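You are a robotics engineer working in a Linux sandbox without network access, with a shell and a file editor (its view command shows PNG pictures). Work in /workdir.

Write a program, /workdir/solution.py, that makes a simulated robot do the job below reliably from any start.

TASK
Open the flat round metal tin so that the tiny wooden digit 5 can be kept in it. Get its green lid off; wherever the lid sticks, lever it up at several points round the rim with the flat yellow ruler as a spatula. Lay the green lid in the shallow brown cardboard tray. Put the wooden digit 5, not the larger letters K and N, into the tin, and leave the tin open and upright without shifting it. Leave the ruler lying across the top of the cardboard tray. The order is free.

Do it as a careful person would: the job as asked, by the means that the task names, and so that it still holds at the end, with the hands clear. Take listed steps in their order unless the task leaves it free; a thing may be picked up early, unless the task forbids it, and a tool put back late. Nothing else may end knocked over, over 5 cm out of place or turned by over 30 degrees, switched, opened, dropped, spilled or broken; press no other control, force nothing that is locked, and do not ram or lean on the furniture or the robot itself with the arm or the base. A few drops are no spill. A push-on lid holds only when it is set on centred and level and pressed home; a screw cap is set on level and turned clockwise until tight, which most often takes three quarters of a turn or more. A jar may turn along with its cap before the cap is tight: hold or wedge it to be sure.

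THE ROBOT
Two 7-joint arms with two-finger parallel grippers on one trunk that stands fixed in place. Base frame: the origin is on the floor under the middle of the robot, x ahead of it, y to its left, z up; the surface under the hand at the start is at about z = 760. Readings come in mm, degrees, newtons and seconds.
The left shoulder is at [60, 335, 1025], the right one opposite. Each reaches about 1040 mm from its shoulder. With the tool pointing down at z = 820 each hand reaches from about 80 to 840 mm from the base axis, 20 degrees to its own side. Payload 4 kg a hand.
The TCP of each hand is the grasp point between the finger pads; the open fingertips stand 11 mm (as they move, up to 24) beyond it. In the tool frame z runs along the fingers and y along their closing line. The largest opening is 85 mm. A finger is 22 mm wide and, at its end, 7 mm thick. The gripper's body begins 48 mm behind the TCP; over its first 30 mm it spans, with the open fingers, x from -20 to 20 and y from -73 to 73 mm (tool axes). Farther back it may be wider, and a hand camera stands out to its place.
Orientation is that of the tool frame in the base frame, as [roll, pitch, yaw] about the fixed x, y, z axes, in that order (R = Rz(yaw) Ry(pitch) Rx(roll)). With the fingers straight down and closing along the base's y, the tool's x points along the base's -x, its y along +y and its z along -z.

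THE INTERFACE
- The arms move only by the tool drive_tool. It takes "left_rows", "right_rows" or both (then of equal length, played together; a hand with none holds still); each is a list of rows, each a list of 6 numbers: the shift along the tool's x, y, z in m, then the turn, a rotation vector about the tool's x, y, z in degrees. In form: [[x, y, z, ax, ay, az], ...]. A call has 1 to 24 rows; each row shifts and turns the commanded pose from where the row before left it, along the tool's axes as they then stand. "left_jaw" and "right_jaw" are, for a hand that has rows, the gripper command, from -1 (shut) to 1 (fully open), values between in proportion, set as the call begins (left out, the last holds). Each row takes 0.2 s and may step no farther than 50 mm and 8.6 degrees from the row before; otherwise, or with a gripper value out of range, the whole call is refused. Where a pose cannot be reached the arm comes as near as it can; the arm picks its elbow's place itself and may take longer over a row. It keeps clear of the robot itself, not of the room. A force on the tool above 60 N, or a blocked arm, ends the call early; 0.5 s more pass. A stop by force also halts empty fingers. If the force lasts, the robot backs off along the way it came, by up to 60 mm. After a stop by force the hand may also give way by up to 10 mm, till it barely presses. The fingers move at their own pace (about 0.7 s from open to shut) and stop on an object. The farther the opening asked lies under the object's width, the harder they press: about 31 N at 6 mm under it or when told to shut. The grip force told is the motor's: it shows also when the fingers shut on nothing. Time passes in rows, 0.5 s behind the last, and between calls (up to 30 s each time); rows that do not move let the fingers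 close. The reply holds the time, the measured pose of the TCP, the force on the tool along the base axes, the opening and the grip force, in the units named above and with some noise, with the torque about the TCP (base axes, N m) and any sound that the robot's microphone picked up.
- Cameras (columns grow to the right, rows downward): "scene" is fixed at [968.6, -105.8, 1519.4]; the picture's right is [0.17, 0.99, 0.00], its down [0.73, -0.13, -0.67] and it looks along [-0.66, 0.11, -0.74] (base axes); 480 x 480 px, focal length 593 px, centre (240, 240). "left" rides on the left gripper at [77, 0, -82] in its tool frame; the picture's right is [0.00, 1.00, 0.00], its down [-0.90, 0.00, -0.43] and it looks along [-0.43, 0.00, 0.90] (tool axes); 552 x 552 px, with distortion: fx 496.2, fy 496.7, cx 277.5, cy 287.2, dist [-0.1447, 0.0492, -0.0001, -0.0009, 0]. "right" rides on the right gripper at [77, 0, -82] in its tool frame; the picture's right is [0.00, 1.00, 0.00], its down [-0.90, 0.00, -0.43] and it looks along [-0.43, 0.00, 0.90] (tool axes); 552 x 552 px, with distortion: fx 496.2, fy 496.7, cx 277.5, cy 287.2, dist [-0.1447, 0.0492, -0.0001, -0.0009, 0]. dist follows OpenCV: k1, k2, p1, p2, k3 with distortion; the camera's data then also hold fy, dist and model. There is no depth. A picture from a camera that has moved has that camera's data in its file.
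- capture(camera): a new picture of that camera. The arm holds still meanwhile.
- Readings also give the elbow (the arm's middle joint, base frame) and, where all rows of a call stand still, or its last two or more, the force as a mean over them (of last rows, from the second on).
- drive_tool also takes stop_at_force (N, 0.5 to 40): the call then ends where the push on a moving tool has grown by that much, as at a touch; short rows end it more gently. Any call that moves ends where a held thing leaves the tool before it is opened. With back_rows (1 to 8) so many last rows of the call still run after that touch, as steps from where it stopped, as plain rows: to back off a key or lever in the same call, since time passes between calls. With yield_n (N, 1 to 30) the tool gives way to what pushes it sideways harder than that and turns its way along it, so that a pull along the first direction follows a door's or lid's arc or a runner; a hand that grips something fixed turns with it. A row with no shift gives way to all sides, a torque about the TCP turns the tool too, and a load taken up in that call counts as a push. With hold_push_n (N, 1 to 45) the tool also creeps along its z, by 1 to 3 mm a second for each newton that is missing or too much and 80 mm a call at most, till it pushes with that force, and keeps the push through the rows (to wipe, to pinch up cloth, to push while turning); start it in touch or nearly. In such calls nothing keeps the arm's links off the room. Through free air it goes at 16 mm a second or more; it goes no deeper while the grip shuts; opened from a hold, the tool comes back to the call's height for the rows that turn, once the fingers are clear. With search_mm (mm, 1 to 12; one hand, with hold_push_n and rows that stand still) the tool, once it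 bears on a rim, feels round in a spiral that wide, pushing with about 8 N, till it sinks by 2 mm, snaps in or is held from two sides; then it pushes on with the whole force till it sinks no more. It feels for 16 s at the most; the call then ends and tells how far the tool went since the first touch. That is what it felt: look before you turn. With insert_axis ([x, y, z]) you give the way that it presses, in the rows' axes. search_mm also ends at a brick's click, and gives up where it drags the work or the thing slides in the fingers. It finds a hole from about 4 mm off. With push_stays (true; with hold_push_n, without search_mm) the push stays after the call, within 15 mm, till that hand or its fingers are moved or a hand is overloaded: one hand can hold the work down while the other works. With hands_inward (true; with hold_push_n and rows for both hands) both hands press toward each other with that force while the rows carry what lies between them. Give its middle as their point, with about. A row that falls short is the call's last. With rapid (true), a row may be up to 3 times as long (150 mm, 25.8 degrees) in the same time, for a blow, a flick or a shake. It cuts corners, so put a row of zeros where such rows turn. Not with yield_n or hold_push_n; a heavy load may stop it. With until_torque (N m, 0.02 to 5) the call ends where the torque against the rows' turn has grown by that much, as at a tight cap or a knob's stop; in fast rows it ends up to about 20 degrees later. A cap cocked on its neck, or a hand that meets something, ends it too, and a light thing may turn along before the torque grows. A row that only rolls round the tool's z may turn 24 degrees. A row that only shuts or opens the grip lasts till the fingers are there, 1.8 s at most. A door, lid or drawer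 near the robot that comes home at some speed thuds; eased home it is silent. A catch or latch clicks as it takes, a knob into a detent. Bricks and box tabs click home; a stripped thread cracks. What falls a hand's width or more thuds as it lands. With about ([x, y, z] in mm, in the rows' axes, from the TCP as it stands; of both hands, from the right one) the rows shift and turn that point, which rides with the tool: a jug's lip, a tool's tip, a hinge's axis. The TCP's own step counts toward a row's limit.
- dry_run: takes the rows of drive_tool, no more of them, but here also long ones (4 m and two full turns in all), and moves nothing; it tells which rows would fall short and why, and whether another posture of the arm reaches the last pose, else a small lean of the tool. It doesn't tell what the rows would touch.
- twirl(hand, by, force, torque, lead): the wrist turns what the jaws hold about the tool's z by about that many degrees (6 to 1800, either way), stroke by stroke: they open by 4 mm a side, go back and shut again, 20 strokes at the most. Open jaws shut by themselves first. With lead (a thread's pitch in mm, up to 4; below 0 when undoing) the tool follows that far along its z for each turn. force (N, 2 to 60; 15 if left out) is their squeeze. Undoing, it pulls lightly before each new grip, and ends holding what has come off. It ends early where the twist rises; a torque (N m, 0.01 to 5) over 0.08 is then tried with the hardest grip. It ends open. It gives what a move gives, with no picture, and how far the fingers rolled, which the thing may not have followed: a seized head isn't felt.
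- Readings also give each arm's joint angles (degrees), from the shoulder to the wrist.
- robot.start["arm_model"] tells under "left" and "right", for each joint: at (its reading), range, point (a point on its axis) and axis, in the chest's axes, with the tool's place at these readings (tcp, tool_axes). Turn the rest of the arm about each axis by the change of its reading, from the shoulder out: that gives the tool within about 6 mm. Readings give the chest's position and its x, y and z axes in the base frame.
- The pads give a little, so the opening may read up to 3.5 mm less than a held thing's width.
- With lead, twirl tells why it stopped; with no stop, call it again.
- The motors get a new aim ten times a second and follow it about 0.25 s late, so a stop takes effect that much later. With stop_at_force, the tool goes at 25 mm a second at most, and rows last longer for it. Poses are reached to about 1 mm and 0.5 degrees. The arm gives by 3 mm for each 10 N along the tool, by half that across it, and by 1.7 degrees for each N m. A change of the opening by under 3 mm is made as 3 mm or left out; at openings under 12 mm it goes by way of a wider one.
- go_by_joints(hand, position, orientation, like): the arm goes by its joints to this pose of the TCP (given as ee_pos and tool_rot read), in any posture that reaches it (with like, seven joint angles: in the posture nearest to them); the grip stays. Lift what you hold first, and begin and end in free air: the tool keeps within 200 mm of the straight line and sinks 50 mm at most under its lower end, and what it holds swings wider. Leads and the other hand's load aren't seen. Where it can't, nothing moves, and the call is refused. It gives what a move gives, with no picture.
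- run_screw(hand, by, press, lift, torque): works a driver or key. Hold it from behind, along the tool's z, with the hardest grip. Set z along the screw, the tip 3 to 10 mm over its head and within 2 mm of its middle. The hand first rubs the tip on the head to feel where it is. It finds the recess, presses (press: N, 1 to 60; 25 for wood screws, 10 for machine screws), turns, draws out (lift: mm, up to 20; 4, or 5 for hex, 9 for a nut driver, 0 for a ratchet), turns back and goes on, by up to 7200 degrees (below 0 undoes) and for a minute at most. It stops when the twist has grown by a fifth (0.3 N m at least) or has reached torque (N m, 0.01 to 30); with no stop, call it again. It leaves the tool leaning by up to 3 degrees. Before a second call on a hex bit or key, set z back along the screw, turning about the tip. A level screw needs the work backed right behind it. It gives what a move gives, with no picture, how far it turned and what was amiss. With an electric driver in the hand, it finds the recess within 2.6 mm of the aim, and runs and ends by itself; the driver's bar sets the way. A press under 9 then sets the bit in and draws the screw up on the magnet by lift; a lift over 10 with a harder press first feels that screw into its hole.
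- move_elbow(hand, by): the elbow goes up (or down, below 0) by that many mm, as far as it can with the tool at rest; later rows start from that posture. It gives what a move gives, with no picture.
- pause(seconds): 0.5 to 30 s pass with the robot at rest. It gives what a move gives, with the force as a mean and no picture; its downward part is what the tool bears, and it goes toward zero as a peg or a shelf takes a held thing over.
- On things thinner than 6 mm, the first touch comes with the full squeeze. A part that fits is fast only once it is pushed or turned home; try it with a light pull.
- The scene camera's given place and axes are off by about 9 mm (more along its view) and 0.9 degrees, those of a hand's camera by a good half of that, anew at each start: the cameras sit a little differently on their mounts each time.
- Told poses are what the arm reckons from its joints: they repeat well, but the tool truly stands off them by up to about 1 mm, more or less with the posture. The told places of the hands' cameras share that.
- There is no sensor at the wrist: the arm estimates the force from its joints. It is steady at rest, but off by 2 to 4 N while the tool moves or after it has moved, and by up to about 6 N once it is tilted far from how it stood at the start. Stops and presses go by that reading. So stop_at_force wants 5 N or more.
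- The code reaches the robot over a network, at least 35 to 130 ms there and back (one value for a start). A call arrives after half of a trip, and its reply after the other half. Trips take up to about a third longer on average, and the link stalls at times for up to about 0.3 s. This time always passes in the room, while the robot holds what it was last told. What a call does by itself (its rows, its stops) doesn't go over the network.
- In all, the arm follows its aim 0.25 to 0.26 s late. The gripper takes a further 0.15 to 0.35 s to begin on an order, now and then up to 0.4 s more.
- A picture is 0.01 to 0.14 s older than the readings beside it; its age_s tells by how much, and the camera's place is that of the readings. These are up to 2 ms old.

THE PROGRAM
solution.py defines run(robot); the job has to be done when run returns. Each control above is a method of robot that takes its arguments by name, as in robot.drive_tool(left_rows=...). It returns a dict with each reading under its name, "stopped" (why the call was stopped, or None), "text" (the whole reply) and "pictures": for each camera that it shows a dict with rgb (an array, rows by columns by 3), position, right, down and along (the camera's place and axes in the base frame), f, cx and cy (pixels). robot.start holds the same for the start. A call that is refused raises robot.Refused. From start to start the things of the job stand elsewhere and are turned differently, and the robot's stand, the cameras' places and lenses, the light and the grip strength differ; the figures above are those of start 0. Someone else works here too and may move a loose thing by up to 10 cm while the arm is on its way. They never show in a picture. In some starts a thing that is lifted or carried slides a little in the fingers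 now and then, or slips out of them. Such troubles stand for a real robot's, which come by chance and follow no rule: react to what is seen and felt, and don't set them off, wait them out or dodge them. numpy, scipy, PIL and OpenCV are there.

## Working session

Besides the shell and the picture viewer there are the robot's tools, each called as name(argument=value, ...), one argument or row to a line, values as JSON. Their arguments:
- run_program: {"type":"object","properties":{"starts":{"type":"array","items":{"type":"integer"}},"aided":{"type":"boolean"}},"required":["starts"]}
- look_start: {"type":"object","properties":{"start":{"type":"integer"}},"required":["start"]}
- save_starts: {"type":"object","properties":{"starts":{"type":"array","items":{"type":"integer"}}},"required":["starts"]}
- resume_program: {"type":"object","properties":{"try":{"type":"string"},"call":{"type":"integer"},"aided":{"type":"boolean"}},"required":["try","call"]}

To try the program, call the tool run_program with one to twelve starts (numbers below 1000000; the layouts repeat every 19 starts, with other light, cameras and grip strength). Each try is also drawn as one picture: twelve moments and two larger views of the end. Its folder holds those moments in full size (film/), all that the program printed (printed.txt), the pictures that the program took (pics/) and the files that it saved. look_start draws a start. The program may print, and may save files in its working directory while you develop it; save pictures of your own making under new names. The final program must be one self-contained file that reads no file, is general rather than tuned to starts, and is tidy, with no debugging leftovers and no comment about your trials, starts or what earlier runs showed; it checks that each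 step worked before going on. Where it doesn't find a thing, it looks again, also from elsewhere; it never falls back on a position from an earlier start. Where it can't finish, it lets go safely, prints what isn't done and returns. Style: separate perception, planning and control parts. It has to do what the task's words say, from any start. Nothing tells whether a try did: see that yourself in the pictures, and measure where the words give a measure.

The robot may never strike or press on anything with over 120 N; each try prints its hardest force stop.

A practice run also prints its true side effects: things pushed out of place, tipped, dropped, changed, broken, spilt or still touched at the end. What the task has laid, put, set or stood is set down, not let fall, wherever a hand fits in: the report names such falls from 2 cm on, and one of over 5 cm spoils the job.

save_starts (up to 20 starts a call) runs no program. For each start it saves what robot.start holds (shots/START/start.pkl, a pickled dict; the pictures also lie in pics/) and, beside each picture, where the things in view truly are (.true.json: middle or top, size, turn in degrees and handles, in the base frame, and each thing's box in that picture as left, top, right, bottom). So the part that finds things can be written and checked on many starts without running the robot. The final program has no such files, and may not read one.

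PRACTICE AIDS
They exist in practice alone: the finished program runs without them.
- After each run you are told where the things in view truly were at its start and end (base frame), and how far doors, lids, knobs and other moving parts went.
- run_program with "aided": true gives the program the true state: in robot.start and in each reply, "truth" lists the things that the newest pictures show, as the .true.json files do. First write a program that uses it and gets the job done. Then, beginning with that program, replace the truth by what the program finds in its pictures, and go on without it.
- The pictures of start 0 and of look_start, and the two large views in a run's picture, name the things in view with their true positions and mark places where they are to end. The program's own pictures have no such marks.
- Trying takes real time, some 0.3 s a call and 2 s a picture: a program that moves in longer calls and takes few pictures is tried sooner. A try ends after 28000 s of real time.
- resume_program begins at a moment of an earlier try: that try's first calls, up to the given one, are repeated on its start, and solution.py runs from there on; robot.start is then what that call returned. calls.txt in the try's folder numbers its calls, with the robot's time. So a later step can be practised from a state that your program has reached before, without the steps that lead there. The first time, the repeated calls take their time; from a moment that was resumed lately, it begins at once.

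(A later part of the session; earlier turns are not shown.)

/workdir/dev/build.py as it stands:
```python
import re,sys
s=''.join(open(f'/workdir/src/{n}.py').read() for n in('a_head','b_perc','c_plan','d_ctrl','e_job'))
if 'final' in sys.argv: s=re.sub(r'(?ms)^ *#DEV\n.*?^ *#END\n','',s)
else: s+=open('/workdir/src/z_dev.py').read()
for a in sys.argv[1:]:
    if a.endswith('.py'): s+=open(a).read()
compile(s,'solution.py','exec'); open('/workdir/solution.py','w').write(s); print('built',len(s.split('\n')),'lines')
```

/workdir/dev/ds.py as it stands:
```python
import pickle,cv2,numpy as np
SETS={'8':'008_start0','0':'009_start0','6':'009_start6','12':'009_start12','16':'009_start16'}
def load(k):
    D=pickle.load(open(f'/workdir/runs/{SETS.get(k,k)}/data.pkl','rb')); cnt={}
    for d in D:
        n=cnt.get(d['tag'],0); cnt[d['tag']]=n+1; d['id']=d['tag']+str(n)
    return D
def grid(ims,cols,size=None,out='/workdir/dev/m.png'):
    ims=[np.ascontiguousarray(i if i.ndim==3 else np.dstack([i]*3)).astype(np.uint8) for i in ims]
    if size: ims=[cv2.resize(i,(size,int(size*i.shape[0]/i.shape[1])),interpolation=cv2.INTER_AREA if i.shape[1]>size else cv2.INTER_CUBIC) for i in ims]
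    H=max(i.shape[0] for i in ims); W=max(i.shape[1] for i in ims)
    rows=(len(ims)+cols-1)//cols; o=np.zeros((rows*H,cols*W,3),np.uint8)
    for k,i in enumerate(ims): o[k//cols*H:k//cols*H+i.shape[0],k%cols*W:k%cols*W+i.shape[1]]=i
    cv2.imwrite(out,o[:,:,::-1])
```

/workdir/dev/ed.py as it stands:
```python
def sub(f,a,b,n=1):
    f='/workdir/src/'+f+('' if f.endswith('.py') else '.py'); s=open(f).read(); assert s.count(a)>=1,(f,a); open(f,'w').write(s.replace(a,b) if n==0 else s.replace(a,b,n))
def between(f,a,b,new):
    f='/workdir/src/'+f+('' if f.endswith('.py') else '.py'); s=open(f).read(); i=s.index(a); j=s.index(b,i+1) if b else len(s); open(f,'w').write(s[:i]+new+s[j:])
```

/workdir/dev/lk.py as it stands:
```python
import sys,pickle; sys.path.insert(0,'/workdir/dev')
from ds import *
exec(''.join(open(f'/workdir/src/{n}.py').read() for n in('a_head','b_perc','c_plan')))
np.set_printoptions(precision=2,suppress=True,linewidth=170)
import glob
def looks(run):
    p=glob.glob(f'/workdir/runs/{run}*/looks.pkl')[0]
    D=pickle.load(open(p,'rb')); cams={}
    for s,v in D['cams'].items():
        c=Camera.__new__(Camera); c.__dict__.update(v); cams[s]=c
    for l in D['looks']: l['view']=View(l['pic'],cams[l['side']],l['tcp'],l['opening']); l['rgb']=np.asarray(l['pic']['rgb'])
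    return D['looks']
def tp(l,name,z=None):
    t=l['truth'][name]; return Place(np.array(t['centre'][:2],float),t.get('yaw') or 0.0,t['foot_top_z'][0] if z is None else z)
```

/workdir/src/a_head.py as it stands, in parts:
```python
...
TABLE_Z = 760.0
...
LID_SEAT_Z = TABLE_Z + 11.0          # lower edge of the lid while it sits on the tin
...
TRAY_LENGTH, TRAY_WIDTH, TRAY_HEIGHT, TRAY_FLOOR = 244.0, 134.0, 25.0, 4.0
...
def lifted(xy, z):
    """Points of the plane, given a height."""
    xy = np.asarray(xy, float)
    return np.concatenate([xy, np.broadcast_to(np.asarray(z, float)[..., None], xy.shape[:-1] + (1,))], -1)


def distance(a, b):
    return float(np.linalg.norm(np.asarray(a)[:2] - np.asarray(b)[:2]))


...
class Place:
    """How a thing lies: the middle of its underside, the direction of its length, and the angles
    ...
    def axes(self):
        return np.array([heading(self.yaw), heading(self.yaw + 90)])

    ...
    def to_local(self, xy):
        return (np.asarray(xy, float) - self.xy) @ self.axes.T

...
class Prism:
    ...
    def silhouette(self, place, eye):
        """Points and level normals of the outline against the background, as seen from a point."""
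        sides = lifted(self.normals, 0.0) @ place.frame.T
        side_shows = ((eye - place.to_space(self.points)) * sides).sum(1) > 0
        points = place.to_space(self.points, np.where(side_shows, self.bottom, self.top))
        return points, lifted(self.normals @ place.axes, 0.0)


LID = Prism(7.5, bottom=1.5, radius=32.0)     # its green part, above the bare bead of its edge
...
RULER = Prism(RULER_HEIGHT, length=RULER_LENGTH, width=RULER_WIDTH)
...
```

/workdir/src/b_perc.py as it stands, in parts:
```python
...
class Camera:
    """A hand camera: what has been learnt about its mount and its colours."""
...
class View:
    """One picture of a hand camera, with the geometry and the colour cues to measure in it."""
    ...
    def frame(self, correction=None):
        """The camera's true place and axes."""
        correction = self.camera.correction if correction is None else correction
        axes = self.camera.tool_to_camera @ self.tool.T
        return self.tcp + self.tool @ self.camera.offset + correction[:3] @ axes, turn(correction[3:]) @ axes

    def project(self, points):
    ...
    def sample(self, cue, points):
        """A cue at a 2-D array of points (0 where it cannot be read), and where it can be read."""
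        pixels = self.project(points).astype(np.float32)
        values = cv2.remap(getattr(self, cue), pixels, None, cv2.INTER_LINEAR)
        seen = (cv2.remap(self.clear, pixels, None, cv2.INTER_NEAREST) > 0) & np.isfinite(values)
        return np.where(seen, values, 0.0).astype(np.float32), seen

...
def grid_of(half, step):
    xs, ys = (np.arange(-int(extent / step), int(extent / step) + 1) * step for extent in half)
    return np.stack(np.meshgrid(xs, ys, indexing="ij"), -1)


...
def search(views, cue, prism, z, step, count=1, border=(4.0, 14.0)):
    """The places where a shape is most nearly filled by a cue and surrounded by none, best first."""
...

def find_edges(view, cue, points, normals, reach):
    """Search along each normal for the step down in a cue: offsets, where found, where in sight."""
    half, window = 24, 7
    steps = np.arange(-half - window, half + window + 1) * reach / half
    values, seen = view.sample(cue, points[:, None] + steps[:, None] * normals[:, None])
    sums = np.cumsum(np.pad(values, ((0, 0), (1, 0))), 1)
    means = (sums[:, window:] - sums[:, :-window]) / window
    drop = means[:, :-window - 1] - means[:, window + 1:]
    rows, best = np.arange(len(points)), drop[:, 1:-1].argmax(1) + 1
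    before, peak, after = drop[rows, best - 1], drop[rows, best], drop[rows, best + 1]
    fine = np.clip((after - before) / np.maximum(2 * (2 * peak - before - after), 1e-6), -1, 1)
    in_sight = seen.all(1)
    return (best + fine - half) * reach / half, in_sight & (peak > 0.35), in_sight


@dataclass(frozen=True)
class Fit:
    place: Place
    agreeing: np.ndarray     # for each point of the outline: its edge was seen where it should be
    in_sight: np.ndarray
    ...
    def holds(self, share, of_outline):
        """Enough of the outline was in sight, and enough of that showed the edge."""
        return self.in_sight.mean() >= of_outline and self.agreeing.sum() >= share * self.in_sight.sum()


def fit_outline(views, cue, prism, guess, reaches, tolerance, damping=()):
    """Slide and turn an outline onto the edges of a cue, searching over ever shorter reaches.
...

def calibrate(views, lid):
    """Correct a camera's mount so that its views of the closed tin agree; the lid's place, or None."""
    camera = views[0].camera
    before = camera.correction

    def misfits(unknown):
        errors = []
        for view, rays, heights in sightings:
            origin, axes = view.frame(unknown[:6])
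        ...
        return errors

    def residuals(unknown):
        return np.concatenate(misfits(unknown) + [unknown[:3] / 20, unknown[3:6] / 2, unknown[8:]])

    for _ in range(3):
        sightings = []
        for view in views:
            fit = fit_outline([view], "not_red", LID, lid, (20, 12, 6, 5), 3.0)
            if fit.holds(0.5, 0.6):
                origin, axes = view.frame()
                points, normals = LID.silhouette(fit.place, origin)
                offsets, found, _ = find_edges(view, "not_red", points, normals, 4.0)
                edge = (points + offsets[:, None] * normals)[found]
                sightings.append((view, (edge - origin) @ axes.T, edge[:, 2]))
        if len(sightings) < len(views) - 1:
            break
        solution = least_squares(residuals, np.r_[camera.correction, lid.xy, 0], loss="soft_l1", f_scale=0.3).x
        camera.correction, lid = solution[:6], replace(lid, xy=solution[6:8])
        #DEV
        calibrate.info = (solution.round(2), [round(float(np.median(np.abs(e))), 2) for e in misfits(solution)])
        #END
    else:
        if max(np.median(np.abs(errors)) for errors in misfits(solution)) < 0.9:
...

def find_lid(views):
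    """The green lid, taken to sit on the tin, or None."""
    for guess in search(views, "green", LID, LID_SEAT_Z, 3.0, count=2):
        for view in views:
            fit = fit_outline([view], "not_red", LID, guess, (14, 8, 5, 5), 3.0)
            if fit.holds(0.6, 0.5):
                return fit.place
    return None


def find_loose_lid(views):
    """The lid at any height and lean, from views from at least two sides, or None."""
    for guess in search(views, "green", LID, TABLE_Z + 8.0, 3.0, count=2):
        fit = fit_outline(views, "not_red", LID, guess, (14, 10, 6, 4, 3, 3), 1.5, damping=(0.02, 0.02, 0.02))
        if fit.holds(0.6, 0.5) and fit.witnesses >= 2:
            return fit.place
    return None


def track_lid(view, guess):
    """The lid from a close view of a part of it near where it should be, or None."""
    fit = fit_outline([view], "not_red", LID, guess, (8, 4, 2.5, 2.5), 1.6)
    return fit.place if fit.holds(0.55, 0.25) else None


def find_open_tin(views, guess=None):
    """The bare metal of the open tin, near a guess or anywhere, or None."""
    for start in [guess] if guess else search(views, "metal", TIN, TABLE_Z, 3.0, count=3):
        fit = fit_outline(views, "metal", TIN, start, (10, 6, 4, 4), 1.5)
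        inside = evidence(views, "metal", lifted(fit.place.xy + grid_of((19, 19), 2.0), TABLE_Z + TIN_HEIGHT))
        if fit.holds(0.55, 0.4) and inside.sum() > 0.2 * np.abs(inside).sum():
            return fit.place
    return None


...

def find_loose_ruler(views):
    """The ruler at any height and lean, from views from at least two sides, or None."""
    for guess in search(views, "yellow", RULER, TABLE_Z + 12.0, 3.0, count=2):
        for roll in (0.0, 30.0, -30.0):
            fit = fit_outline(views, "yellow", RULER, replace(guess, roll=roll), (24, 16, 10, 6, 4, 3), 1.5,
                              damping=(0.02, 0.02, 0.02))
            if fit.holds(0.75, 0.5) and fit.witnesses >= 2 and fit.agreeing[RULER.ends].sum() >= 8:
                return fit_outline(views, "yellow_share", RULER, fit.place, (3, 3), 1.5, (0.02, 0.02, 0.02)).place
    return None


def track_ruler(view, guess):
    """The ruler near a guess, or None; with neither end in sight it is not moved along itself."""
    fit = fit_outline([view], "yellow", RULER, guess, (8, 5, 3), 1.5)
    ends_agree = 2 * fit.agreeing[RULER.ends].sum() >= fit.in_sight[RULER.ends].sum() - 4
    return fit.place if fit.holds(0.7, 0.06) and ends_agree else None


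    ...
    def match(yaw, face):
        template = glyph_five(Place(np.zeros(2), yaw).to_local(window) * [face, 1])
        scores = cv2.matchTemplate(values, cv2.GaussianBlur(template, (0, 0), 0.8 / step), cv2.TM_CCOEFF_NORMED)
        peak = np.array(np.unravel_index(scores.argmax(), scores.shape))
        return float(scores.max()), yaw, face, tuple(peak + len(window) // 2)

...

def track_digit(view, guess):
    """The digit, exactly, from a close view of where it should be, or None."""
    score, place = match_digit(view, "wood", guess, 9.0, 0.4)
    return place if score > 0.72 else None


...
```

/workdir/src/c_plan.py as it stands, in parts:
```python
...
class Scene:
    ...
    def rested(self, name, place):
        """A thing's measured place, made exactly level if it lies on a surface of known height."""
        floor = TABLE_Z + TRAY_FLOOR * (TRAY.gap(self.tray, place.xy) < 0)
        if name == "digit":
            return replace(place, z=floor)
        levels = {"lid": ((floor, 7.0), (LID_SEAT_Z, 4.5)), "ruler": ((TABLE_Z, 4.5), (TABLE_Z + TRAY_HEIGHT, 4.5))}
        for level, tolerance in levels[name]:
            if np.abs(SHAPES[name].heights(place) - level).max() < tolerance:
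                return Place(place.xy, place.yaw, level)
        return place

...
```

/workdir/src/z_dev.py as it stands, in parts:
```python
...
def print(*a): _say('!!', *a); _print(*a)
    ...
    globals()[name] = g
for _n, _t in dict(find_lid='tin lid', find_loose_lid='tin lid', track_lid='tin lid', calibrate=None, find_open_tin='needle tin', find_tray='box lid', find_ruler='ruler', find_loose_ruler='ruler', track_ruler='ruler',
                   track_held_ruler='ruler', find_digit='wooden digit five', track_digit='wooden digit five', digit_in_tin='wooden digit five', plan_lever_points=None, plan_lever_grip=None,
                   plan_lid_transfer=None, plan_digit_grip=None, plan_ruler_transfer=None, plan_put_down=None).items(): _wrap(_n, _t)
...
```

View /workdir/dev/m.png

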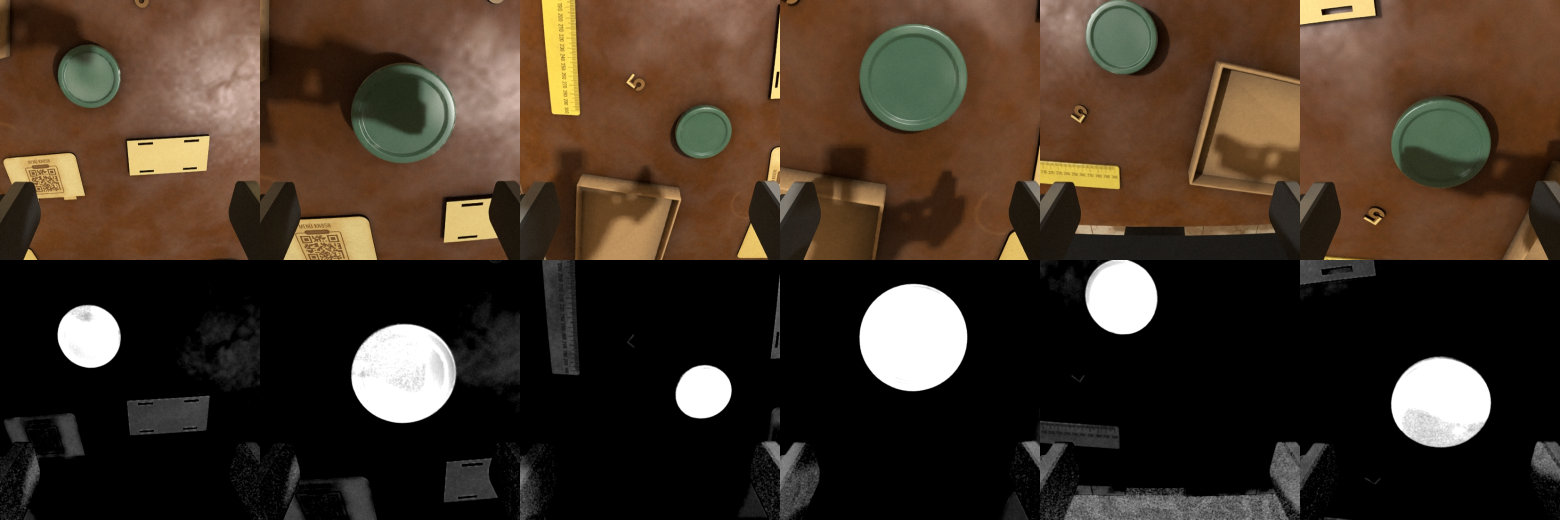

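```bash
cd /workdir && cat > dev/t1.py <<'E'
exec(open('/workdir/dev/lk.py').read())
L=looks('014_start36')
for i in range(4,10):
    l=L[i]; v=l['view']; p=tp(l,'tin lid')
    f=fit_outline([v], "not_red", LID, p, (20, 12, 6, 5), 3.0, damping=(0.002,))
    print(i,f.place.xy,round(f.place.z,1),f.in_sight.mean(),f.agreeing.sum()/f.in_sight.sum())
L=looks('014_start35')
ims=[];cs=[]
for i in (39,42,51,19):
    l=L[i]; v=l['view']; p=tp(l,'ruler')
    f=fit_outline([v], "yellow", RULER, p, (8, 5, 3), 1.5)
    print(i,l['tcp'].round(),f.place.xy,f.in_sight.mean(),f.agreeing.sum()/f.in_sight.sum(),f.agreeing[RULER.ends].sum(),f.in_sight[RULER.ends].sum())
    im=l['rgb'].copy()
    pts,n=RULER.silhouette(f.place,v.frame()[0]); px=v.project(pts)
    for q,a,s in zip(px,f.agreeing,f.in_sight):
        if s: cv2.circle(im,tuple(q.astype(int)),2,(0,255,0) if a else (255,0,255),-1)
    ims.append(im); cs.append(np.dstack([(v.yellow*255).astype(np.uint8)]*3))
grid(ims+cs,4,390)
E
python3 dev/t1.py
```

```text
4 [510.39   1.19] 786.7 1.0 1.0
5 [510.48   2.07] 785.7 1.0 1.0
6 [521.31  10.1 ] 786.9 1.0 1.0
7 [522.22   9.85] 786.3 1.0 1.0
8 [529.96  -1.78] 787.3 0.8 1.0
9 [530.2   -1.71] 785.8 1.0 1.0
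39 [321.   6. 866.] [321.49   5.15] 0.7627118644067796 0.9388888888888889 4 14
42 [321.   5. 865.] [321.71   5.2 ] 0.7542372881355932 0.9382022471910112 4 14
51 [321.   5. 865.] [321.89   5.54] 0.7542372881355932 0.949438202247191 5 14
19 [418. 317. 969.] [384.82 292.  ] 1.0 0.9491525423728814 28 28
```

View /workdir/dev/m.png

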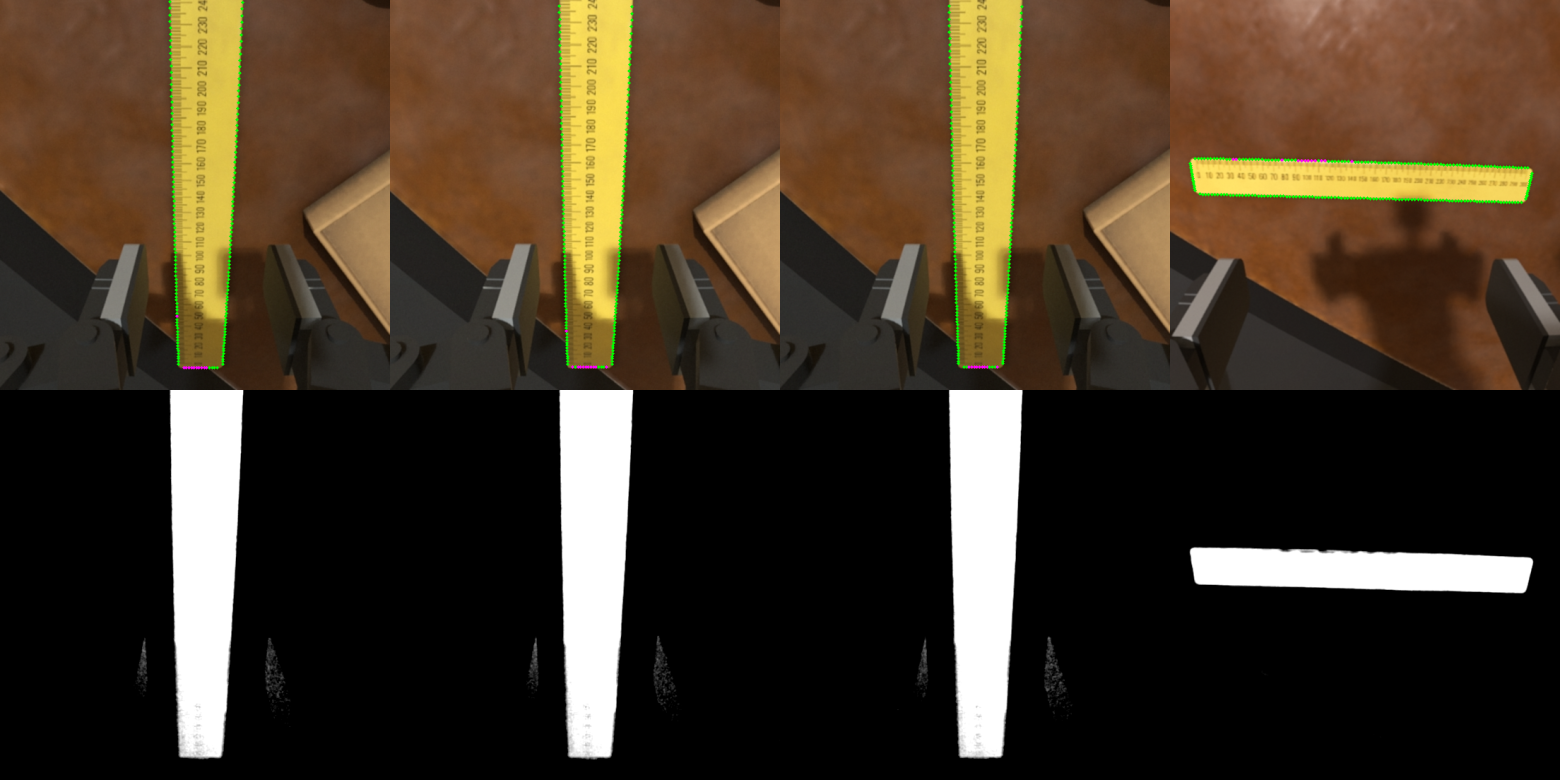

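```bash
cd /workdir && cat > dev/replay.py <<'E'
# replay the trackers / finders on saved pictures, with guesses = truth + noise
exec(open('/workdir/dev/lk.py').read())
import re,collections,os
rng=np.random.default_rng(1)
R=collections.defaultdict(list); bad=[]
pat=sys.argv[1:] or ['013','014']
for d in sorted(sum([glob.glob(f'/workdir/runs/{p}*_start*') for p in pat],[])):
    if not os.path.exists(d+'/looks.pkl'): continue
    L=looks(os.path.basename(d)+'/../'+os.path.basename(d)[:-1]) if False else None
    D=pickle.load(open(d+'/looks.pkl','rb')); cams={}
    for s,v in D['cams'].items():
        c=Camera.__new__(Camera); c.__dict__.update(v); cams[s]=c
    L=D['looks']
    if not all(c.correction.any() for c in cams.values()) or not L[0]['truth']: continue
    def V(i):
        l=L[i]
        if 'view' not in l: l['view']=View(l['pic'],cams[l['side']],l['tcp'],l['opening'])
        return l['view']
    i=None; prev=None
    for line in open(d+'/log.txt'):
        m=re.search(r'look #(\d+)',line)
        if m: i=int(m.group(1)); continue
        m=re.match(r'    (track_ruler|track_lid|find_open_tin|find_loose_ruler|find_loose_lid|track_digit) (\S)',line)
        if not m: continue
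        f=m.group(1); name={'track_ruler':'ruler','find_loose_ruler':'ruler','track_lid':'tin lid','find_loose_lid':'tin lid','find_open_tin':'needle tin','track_digit':'wooden digit five'}[f]
        t=L[i]['truth'][name]
        if t.get('tilt',0)>2: prev=(f,i); continue
        p=tp(L[i],name)
        if f.startswith('find_loose'):
            if prev!=(f,i-1): prev=(f,i); continue
            r=globals()[f]([V(i),V(i-1)])
        else:
            g=replace(p,xy=p.xy+rng.normal(0,1.2,2),yaw=p.yaw+rng.normal(0,.3))
            r=find_open_tin([V(i)],g) if f=='find_open_tin' else globals()[f](V(i),g)
        prev=(f,i)
        if r is None: bad.append((os.path.basename(d),i,f,m.group(2))); R[f].append([np.nan]*4); continue
        e=p.to_local(r.xy)
        R[f].append([abs(e[1]) if f=='track_ruler' else np.linalg.norm(e),r.z-p.z,r.slope,r.roll])
for f,v in R.items():
    v=np.abs(np.array(v)); print(f,len(v),'fail',int(np.isnan(v[:,0]).sum()),'med',np.nanmedian(v,0).round(2),'max',np.nanmax(v,0).round(1))
print(bad)
E
python3 dev/replay.py
cat > dev/e1.py <<'E'
exec(open('/workdir/dev/ed.py').read())
between('b_perc','def find_edges','@dataclass(frozen=True)\nclass Fit','''def find_edges(view, cue, points, normals, reach):
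    """Search along each normal, over some pixels at least, for the step down in a cue: offsets,
    where found, where in sight."""
    half, window = 24, 7
    pixels_per_mm = np.linalg.norm(view.project(points + normals) - view.project(points), axis=1)
    spacing = np.maximum(reach, 7.0 / np.maximum(pixels_per_mm, 0.5)) / half
    steps = np.outer(spacing, np.arange(-half - window, half + window + 1))
    values, seen = view.sample(cue, points[:, None] + steps[..., None] * normals[:, None])
    sums = np.cumsum(np.pad(values, ((0, 0), (1, 0))), 1)
    means = (sums[:, window:] - sums[:, :-window]) / window
    drop = means[:, :-window - 1] - means[:, window + 1:]
    rows, best = np.arange(len(points)), drop[:, 1:-1].argmax(1) + 1
    before, peak, after = drop[rows, best - 1], drop[rows, best], drop[rows, best + 1]
    fine = np.clip((after - before) / np.maximum(2 * (2 * peak - before - after), 1e-6), -1, 1)
    in_sight = seen.all(1)
    return (best + fine - half) * spacing, in_sight & (peak > 0.35), in_sight


''')
sub('b_perc','''            fit = fit_outline([view], "not_red", LID, lid, (20, 12, 6, 5), 3.0)''','''            fit = fit_outline([view], "not_red", LID, lid, (24, 16, 10, 6, 5), 3.0, damping=(0.002,))''')
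sub('b_perc','''sightings.append((view, (edge - origin) @ axes.T, edge[:, 2]))''','''sightings.append((view, (edge - origin) @ axes.T, edge[:, 2] + lid.z - fit.place.z))''')
sub('b_perc','''            fit = fit_outline([view], "not_red", LID, guess, (14, 8, 5, 5), 3.0)
            if fit.holds(0.6, 0.5):
                return fit.place''','''            fit = fit_outline([view], "not_red", LID, guess, (14, 8, 5, 5), 4.0)
            if fit.holds(0.6, 0.5):
                return fit.place''')
sub('c_plan','"ruler": ((TABLE_Z, 4.5), (TABLE_Z + TRAY_HEIGHT, 4.5))}','"ruler": ((TABLE_Z, 8.0), (TABLE_Z + TRAY_HEIGHT, 8.0))}')
E
python3 dev/e1.py; python3 dev/replay.py
```

```text
track_ruler 84 fail 5 med [0.25 0.   0.   0.  ] max [1.1 0.  0.  0. ]
track_lid 70 fail 0 med [0.5 0.  0.  0. ] max [1.3 0.  0.  0. ]
find_loose_ruler 36 fail 0 med [0.65 0.65 0.17 1.51] max [1.9 3.2 1.2 7.3]
find_open_tin 31 fail 0 med [0.79 0.   0.   0.  ] max [1.4 0.  0.  0. ]
find_loose_lid 14 fail 0 med [0.66 1.63 3.42 0.54] max [1.1 2.8 5.2 1.7]
track_digit 22 fail 0 med [0.76 0.   0.   0.  ] max [2.2 0.  0.  0. ]
[('014_start30', 23, 'track_ruler', 'N'), ('014_start35', 39, 'track_ruler', 'N'), ('014_start35', 42, 'track_ruler', 'N'), ('014_start35', 45, 'track_ruler', 'N'), ('014_start35', 48, 'track_ruler', 'N')]
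track_ruler 84 fail 1 med [0.26 0.   0.   0.  ] max [1.1 0.  0.  0. ]
track_lid 70 fail 0 med [0.5 0.  0.  0. ] max [1.3 0.  0.  0. ]
find_loose_ruler 36 fail 0 med [0.55 0.5  0.09 2.21] max [1.5 1.3 0.4 4.7]
find_open_tin 31 fail 0 med [0.79 0.   0.   0.  ] max [1.4 0.  0.  0. ]
find_loose_lid 14 fail 0 med [0.64 1.57 2.95 0.57] max [1.1 2.8 5.3 1.6]
track_digit 22 fail 0 med [0.76 0.   0.   0.  ] max [2.2 0.  0.  0. ]
[('014_start30', 23, 'track_ruler', 'N')]
```

```bash
cd /workdir && grep -vE '^ *[0-9]+ t=' runs/014_start30/log.txt | cut -c1-200 | sed -n '22,60p'; cat > dev/t2.py <<'E'
exec(open('/workdir/dev/lk.py').read())
rng=np.random.default_rng(0)
L=looks('014_start36')
vs=[l['view'] for l in L]; lid=find_lid(vs[:4]); print(lid, calibrate(vs[4:10],lid), calibrate.info)
for run in ['014_start30','014_start31','014_start33','014_start37','013_start22','014_start34']:
    L=looks(run); vs=[l['view'] for l in L]; T=tp(L[9],'tin lid')
    for k in range(4):
        cams={id(v.camera):v.camera for v in vs[:16]}
        for c in cams.values():
            if not hasattr(c,'o0'): c.o0=c.offset.copy()+c.correction[:3]@c.tool_to_camera; c.t0=c.tool_to_camera.copy()
            e=np.r_[rng.choice([-1,1],2)*12,rng.choice([-1,1])*26]; c.offset=c.o0+e@c.tool_to_camera; c.correction=np.zeros(6)
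        for v in vs[:16]: v.__dict__.pop('clear',None)
        lid=find_lid(vs[:4]); a=lid and calibrate(vs[4:10],lid); b=a and calibrate(vs[10:16],a)
        print(run,[None if x is None else round(distance(x.xy,T.xy),1) for x in (lid,a,b)])
E
python3 dev/t2.py
```

```text
 33 look #14
 35 look #15
    calibrate P(570.0,-0.7,yaw -0.0,z 771.0)  (array([  2.9,  -0.1,  -5.5,   0.2,   1. ,  -0.1, 570. ,  -0.7,   0.3]), [0.23, 0.07, 0.26, 0.11, 0.15, 0.31]) 
 38 look #16
 40 look #17
 42 look #18
 44 look #19
 46 look #20
 48 look #21
    calibrate P(570.1,1.1,yaw -0.0,z 771.0)  (array([  1.6,  -0.9,  -2.4,   0.3,  -0.3,   0.4, 570.1,   1.1,   0.1]), [0.17, 0.17, 0.12, 0.08, 0.16, 0.25]) 
    find_tray P(521.2,-203.7,yaw 65.2,z 760.0)   box lid=[521.0, -203.0],65.0,t0,z[760.0, 785.0]
    find_ruler P(469.6,242.1,yaw 92.7,z 760.0)   ruler=[470.0, 242.0],93.0,t0,z[760.0, 763.0]
    find_digit P(484.7,44.6,yaw 276.0,z 760.0) [1.2s] [(0.95, [485.0, 45.0]), (0.52, [691.0, -292.0]), (0.49, [702.0, 281.0]), (0.48, [651.0, 133.0]), (0.48, [418.0, -291.0]), (0.48, [417.0, -290.0])]
    plan_lever_points (85.0,145.0,205.0)   
    plan_lever_grip (G(l,[-111.    0.],turn 0,w 34.0,d 0.0),(85.0,145.0,205.0))   
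 51 look #22
    track_ruler P(469.7,242.5,yaw 92.7,z 760.0)   ruler=[470.0, 242.0],93.0,t0,z[760.0, 763.0]
 54 look #23
    track_ruler None   ruler=[422.0, 317.0],92.0,t0,z[760.0, 763.0]
!! Trouble: the ruler is not where it was
 59 look #24
    find_loose_ruler None   ruler=[422.0, 317.0],92.0,t0,z[760.0, 763.0]
 61 look #25
    find_loose_ruler P(421.1,318.1,yaw 92.2,z 761.2,sl 1.2,ro 2.0)   ruler=[422.0, 317.0],92.0,t0,z[760.0, 763.0]
 64 look #26
    track_ruler P(421.9,312.8,yaw 92.3,z 761.2,sl 1.2,ro 2.0)   ruler=[422.0, 317.0],92.0,t0,z[760.0, 763.0]
 67 look #27
    track_ruler P(421.9,312.8,yaw 92.3,z 761.2,sl 1.2,ro 2.0)   ruler=[422.0, 317.0],92.0,t0,z[760.0, 763.0]
    plan_put_down P(422.6,312.4,yaw 92.6,z 760.0)   
 83 look #28
    find_loose_ruler None   ruler=[423.0, 317.0],92.0,t0,z[760.0, 763.0]
 85 look #29
    find_loose_ruler P(422.3,318.8,yaw 92.7,z 759.7,sl -0.8,ro -0.6)   ruler=[423.0, 317.0],92.0,t0,z[760.0, 763.0]
    plan_lever_points (85.0,145.0,205.0)   
    plan_lever_grip (G(l,[-111.    0.],turn 0,w 34.0,d 0.0),(85.0,145.0,205.0)) [1.0s]  
 88 look #30
    track_ruler P(422.7,318.0,yaw 92.5,z 760.0)   ruler=[423.0, 317.0],92.0,t0,z[760.0, 763.0]
 91 look #31
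    track_ruler P(422.9,318.1,yaw 92.5,z 760.0)   ruler=[423.0, 317.0],92.0,t0,z[760.0, 763.0]
Place(xy=array([520.65,  -5.72]), yaw=np.float64(-1.3279262455181395e-24), z=np.float64(771.0), slope=np.float64(0.0), roll=np.float64(0.0)) Place(xy=array([520.31,  -0.04]), yaw=np.float64(-1.3279262455181395e-24), z=np.float64(771.0), slope=np.float64(0.0), roll=np.float64(0.0)) (array([ -2.73,   2.68,  17.65,  -0.07,  -0.31,  -0.12, 520.31,  -0.04,   0.08]), [0.15, 0.24, 0.17, 0.04, 0.06, 0.2])
014_start30 [None, None, None]
014_start30 [26.4, None, None]
014_start30 [20.7, None, None]
014_start30 [None, None, None]
014_start31 [13.4, 0.1, 0.2]
014_start31 [15.4, 0.1, 0.1]
014_start31 [21.1, None, None]
014_start31 [21.1, 0.0, 0.2]
014_start33 [13.8, 1.1, 0.2]
014_start33 [None, None, None]
014_start33 [22.5, 1.1, 0.2]
014_start33 [None, None, None]
014_start37 [6.7, 0.2, 0.2]
014_start37 [23.0, 0.2, 0.2]
014_start37 [26.3, None, None]
014_start37 [25.8, 0.2, 0.2]
013_start22 [22.8, None, None]
013_start22 [14.0, 0.1, 0.3]
013_start22 [26.0, 0.1, 0.3]
013_start22 [22.3, 0.1, 0.3]
014_start34 [27.8, 0.7, 1.2]
014_start34 [23.3, None, None]
014_start34 [27.7, 0.7, 1.2]
014_start34 [27.8, 0.7, 1.2]
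```

```bash
cd /workdir && grep -vE '^ *[0-9]+ t=' runs/014_start30/log.txt | cut -c1-200 | sed -n '1,14p'; cat > dev/e1.py <<'E'
exec(open('/workdir/dev/ed.py').read())
sub('b_perc','def calibrate(views, lid):','''def sight_lid(view):
    """Where the closed tin's lid seems to be in one view, at the height that its size suggests, or None."""
    for guess in search([view], "green", LID, LID_SEAT_Z, 3.0, count=2):
        fit = fit_outline([view], "not_red", LID, guess, (16, 10, 6, 5), 3.0, damping=(0.002,))
        if fit.holds(0.7, 0.55) and abs(fit.place.z - LID_SEAT_Z) < 45:
            return fit.place
    return None


def find_lid(views):
    """The green lid, roughly and taken to sit on the tin, or None."""
    places = [place.xy for place in map(sight_lid, views) if place]
    return Place(np.median(places, 0), z=LID_SEAT_Z) if places else None


def calibrate(views, lid):''')
between('b_perc','''            fit = fit_outline([view], "not_red", LID, lid, (24''','        if len(sightings) < len(views) - 1:','''            seeming = sight_lid(view)
            if seeming:
                origin, axes = view.frame()
                points, normals = LID.silhouette(seeming, origin)
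                offsets, found, _ = find_edges(view, "not_red", points, normals, 4.0)
                edge = (points + offsets[:, None] * normals)[found]
                sightings.append((view, (edge - origin) @ axes.T, edge[:, 2] + lid.z - seeming.z))
''')
between('b_perc','''def find_lid(views):
    """The green lid, taken to sit on the tin, or None."""''','def find_loose_lid','')
E
python3 dev/e1.py; sed -i "s/'014_start30',//" dev/t2.py; time python3 dev/t2.py
```

```text
  2 look #0
  4 look #1
  7 look #2
  9 look #3
    find_lid None   tin lid=[570.0, 0.0],90.0,t0,z[771.0, 780.0]
 12 look #4
    find_lid None   tin lid=[570.0, 0.0],90.0,t0,z[771.0, 780.0]
 14 look #5
    find_lid None   tin lid=[570.0, 0.0],90.0,t0,z[771.0, 780.0]
 16 look #6
    find_lid None   tin lid=[570.0, 0.0],90.0,t0,z[771.0, 780.0]
 18 look #7
    find_lid None   tin lid=[570.0, 0.0],90.0,t0,z[771.0, 780.0]
 20 look #8
Place(xy=array([518.63,  -2.66]), yaw=0.0, z=771.0, slope=0.0, roll=0.0) Place(xy=array([520.31,  -0.04]), yaw=0.0, z=771.0, slope=0.0, roll=0.0) (array([ -2.73,   2.68,  17.65,  -0.07,  -0.31,  -0.12, 520.31,  -0.04,   0.08]), [0.15, 0.24, 0.17, 0.04, 0.06, 0.2])
014_start31 [18.1, 0.1, 0.1]
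014_start31 [21.7, 0.0, 0.2]
014_start31 [18.1, 0.0, 0.1]
014_start31 [16.4, 0.0, 0.1]
014_start33 [19.3, 1.1, 0.2]
014_start33 [24.7, 1.1, 0.2]
014_start33 [25.2, 1.1, 0.2]
014_start33 [25.2, 1.1, 0.2]
014_start37 [23.8, 0.2, 0.2]
014_start37 [13.5, 0.2, 0.1]
014_start37 [23.8, 0.2, 0.2]
014_start37 [23.8, 0.2, 0.2]
013_start22 [13.7, 0.1, 0.3]
013_start22 [13.4, 0.1, 0.3]
013_start22 [20.6, 0.1, 0.3]
013_start22 [12.7, 0.1, 0.3]
014_start34 [23.4, 0.7, 1.2]
014_start34 [13.5, 0.7, 1.2]
014_start34 [13.6, 0.7, 1.2]
014_start34 [20.8, 0.7, 1.2]
real	0m29.231s
user	0m28.068s
sys	0m1.344s
```

```bash
cd /workdir && cat > dev/t3.py <<'E'
exec(open('/workdir/dev/lk.py').read())
import os
for d in sorted(glob.glob('/workdir/runs/01[2-4]_start*')):
    L=looks(os.path.basename(d)); T=tp(L[3],'tin lid') if 'tin lid' in L[3]['truth'] else None
    for l in L[:4]: l['view'].camera.correction=np.zeros(6)
    out=[]
    for l in L[:4]:
        s=sight_lid(l['view']); v=l['view']
        vals,seen=v.sample('green',lifted(T.xy+grid_of((18,18),3.),779.))
        out.append((None if s is None else (round(distance(s.xy,T.xy)),round(s.z)), round(float(vals[seen].mean()),2) if seen.any() else '-'))
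    print(os.path.basename(d),out)
L=looks('014_start30'); grid([l['rgb'] for l in L[:4]]+[np.dstack([(l['view'].green*255).astype(np.uint8)]*3) for l in L[:4]],4,380)
E
python3 dev/t3.py
```

```text
012_start20 [((10, 770), 0.96), (None, '-'), (None, 0.03), (None, '-')]
012_start21 [((2, 769), 1.0), (None, 1.0), (None, '-'), (None, '-')]
012_start22 [((4, 768), 1.0), (None, '-'), (None, 0.0), (None, '-')]
012_start23 [((2, 775), 1.0), (None, '-'), (None, 0.01), (None, '-')]
012_start24 [((10, 773), 0.98), (None, '-'), (None, 0.0), (None, '-')]
012_start25 [((3, 764), 1.0), ((2, 763), 1.0), (None, '-'), (None, '-')]
012_start26 [((4, 777), 0.82), ((5, 776), 0.97), (None, '-'), (None, '-')]
012_start27 [((5, 770), 1.0), (None, 1.0), (None, 0.05), (None, 0.18)]
012_start28 [((2, 772), 1.0), (None, 1.0), (None, 0.0), (None, 0.0)]
012_start29 [((2, 776), 1.0), (None, '-'), (None, 0.0), (None, '-')]
013_start21 [((2, 769), 1.0), (None, 1.0), (None, '-'), (None, '-')]
013_start22 [((4, 768), 1.0), (None, '-'), (None, 0.0), (None, '-')]
014_start29 [((2, 776), 1.0), (None, '-'), (None, 0.01), (None, '-')]
014_start30 [((3, 773), 1.0), (None, '-'), (None, 0.0), (None, '-')]
014_start31 [((6, 771), 1.0), ((5, 773), 1.0), (None, '-'), (None, '-')]
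014_start32 [(None, 0.99), (None, '-'), (None, 0.01), (None, '-')]
014_start33 [((4, 771), 1.0), (None, '-'), (None, 0.0), (None, '-')]
014_start34 [((3, 767), 1.0), (None, '-'), (None, 0.0), (None, '-')]
014_start35 [((5, 771), 1.0), (None, '-'), (None, '-'), (None, '-')]
014_start36 [((3, 779), 1.0), (None, '-'), (None, 0.0), (None, '-')]
014_start37 [((3, 779), 1.0), (None, 1.0), (None, 0.02), (None, 0.0)]
```

View /workdir/dev/m.png

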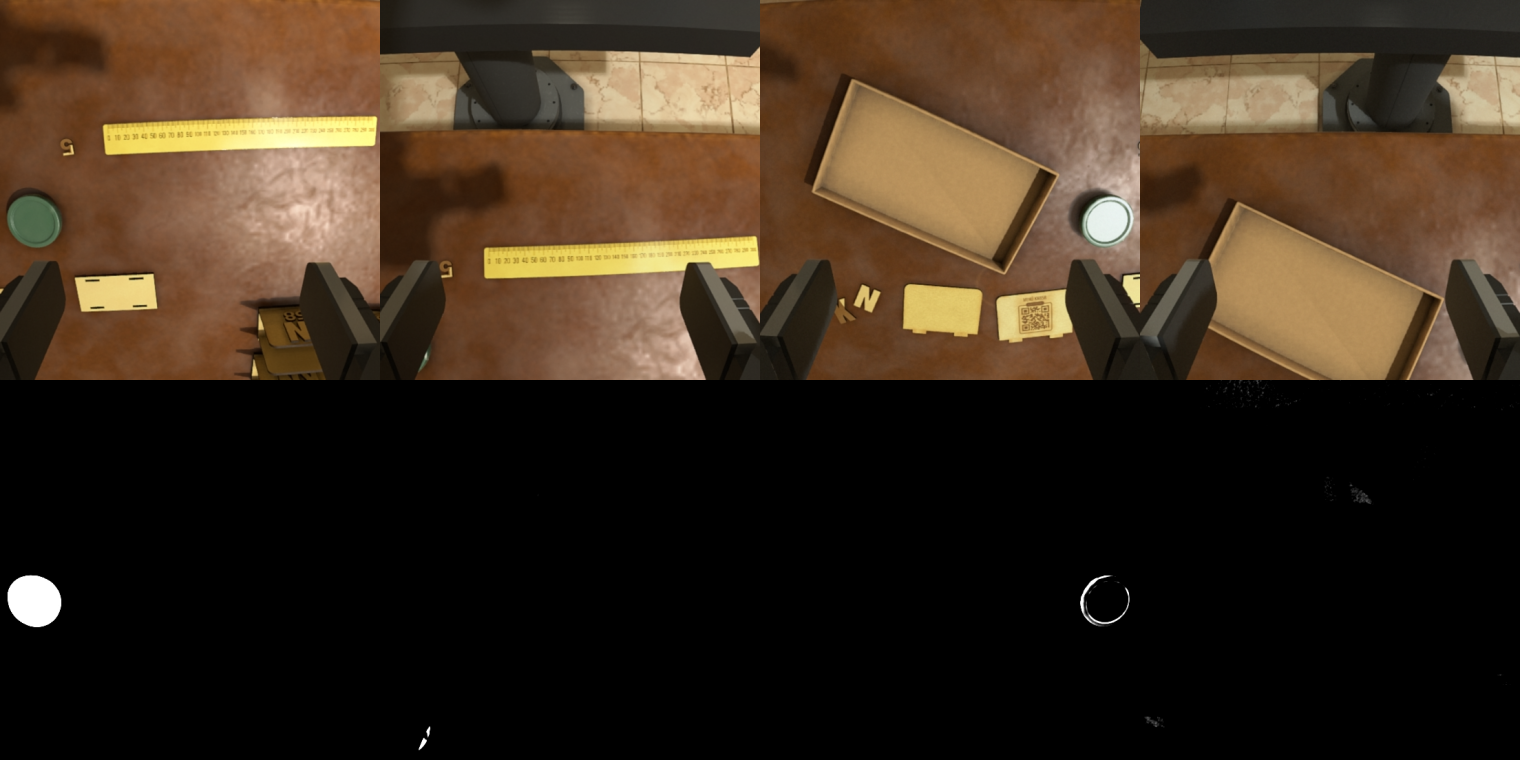

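```bash
cd /workdir && cat > dev/e1.py <<'E'
exec(open('/workdir/dev/ed.py').read())
between('b_perc','def sight_lid','def find_lid','''def sight_lid(view, *guesses):
    """Where the closed tin's lid seems to be in one view, at the height that its size suggests, or None."""
    for guess in (*search([view], "green", LID, LID_SEAT_Z, 3.0, count=2), *guesses):
        fit = fit_outline([view], "not_red", LID, guess, (20, 12, 6, 5), 3.0, damping=(0.002,))
        if fit.holds(0.7, 0.45) and abs(fit.place.z - LID_SEAT_Z) < 45:
            return fit.place
    return None


''')
sub('b_perc','seeming = sight_lid(view)','seeming = sight_lid(view, lid)')
E
python3 dev/e1.py; python3 dev/t3.py | cut -c1-70; python3 dev/t2.py | tail -8; for s in 31 33 29; do echo == $s; grep -B3 -A8 'not where it was' runs/014_start$s/log.txt | grep -vE '^ *[0-9]+ t=' | cut -c1-190; done
```

```text
012_start20 [((10, 770), 0.96), (None, '-'), (None, 0.03), (None, '-')
012_start21 [((2, 769), 1.0), (None, 1.0), (None, '-'), (None, '-')]
012_start22 [((4, 768), 1.0), (None, '-'), (None, 0.0), (None, '-')]
012_start23 [((2, 775), 1.0), (None, '-'), (None, 0.01), (None, '-')]
012_start24 [((10, 773), 0.98), (None, '-'), (None, 0.0), (None, '-')]
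012_start25 [((3, 764), 1.0), ((2, 763), 1.0), (None, '-'), (None, '-'
012_start26 [((4, 777), 0.82), ((5, 776), 0.97), (None, '-'), (None, '
012_start27 [((5, 770), 1.0), (None, 1.0), (None, 0.05), (None, 0.18)]
012_start28 [((2, 772), 1.0), (None, 1.0), (None, 0.0), (None, 0.0)]
012_start29 [((2, 776), 1.0), (None, '-'), (None, 0.0), (None, '-')]
013_start21 [((2, 769), 1.0), (None, 1.0), (None, '-'), (None, '-')]
013_start22 [((4, 768), 1.0), (None, '-'), (None, 0.0), (None, '-')]
014_start29 [((2, 776), 1.0), (None, '-'), (None, 0.01), (None, '-')]
014_start30 [((3, 773), 1.0), (None, '-'), (None, 0.0), (None, '-')]
014_start31 [((6, 771), 1.0), ((5, 773), 1.0), (None, '-'), (None, '-'
014_start32 [((8, 776), 0.99), (None, '-'), (None, 0.01), (None, '-')]
014_start33 [((4, 771), 1.0), (None, '-'), (None, 0.0), (None, '-')]
014_start34 [((3, 767), 1.0), (None, '-'), (None, 0.0), (None, '-')]
014_start35 [((5, 771), 1.0), (None, '-'), (None, '-'), (None, '-')]
014_start36 [((3, 779), 1.0), (None, '-'), (None, 0.0), (None, '-')]
014_start37 [((3, 779), 1.0), (None, 1.0), (None, 0.02), (None, 0.0)]
013_start22 [13.7, 0.1, 0.3]
013_start22 [13.4, 0.1, 0.3]
013_start22 [20.6, 0.1, 0.3]
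013_start22 [12.7, 0.1, 0.3]
014_start34 [23.4, 0.7, 1.2]
014_start34 [13.5, 0.7, 1.2]
014_start34 [13.6, 0.7, 1.2]
014_start34 [20.8, 0.7, 1.2]
== 31
144 look #39
    track_ruler None   ruler=[528.0, 295.0],-94.0,t0,z[760.0, 763.0]
!! Trouble: the ruler is not where it was
149 look #40
    find_loose_ruler None   ruler=[528.0, 295.0],-94.0,t0,z[760.0, 763.0]
151 look #41
== 33
139 look #37
    track_digit None   wooden digit five=[483.0, 163.0],-171.0,t0,z[760.0, 763.0]
!! Trouble: the digit is not where it was
144 look #38
    find_digit P(483.5,161.9,yaw 188.0,z 760.0)  [(0.95, [484.0, 162.0]), (0.73, [604.0, 46.0]), (0.72, [597.0, 131.0]), (0.62, [602.0, 79.0]), (0.56, [536.0, 14.0]), (0.49, [501.0, 6.0])] w
    plan_digit_grip G(l,[0. 0.],turn 270,w 14.0,d 0.0)   
== 29
 40 look #17
    track_ruler None   ruler=[360.0, 113.0],85.0,t0,z[760.0, 763.0]
!! Trouble: the ruler is not where it was
 45 look #18
    find_loose_ruler None   ruler=[360.0, 113.0],85.0,t0,z[760.0, 763.0]
 47 look #19
```

```bash
cd /workdir && python3 dev/build.py && python3 dev/replay.py
```

```text
built 1469 lines
track_ruler 84 fail 1 med [0.26 0.   0.   0.  ] max [1.1 0.  0.  0. ]
track_lid 70 fail 0 med [0.5 0.  0.  0. ] max [1.3 0.  0.  0. ]
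find_loose_ruler 36 fail 0 med [0.55 0.5  0.09 2.21] max [1.5 1.3 0.4 4.7]
find_open_tin 31 fail 0 med [0.79 0.   0.   0.  ] max [1.4 0.  0.  0. ]
find_loose_lid 14 fail 0 med [0.64 1.57 2.95 0.57] max [1.1 2.8 5.3 1.6]
track_digit 22 fail 0 med [0.76 0.   0.   0.  ] max [2.2 0.  0.  0. ]
[('014_start30', 23, 'track_ruler', 'N')]
```

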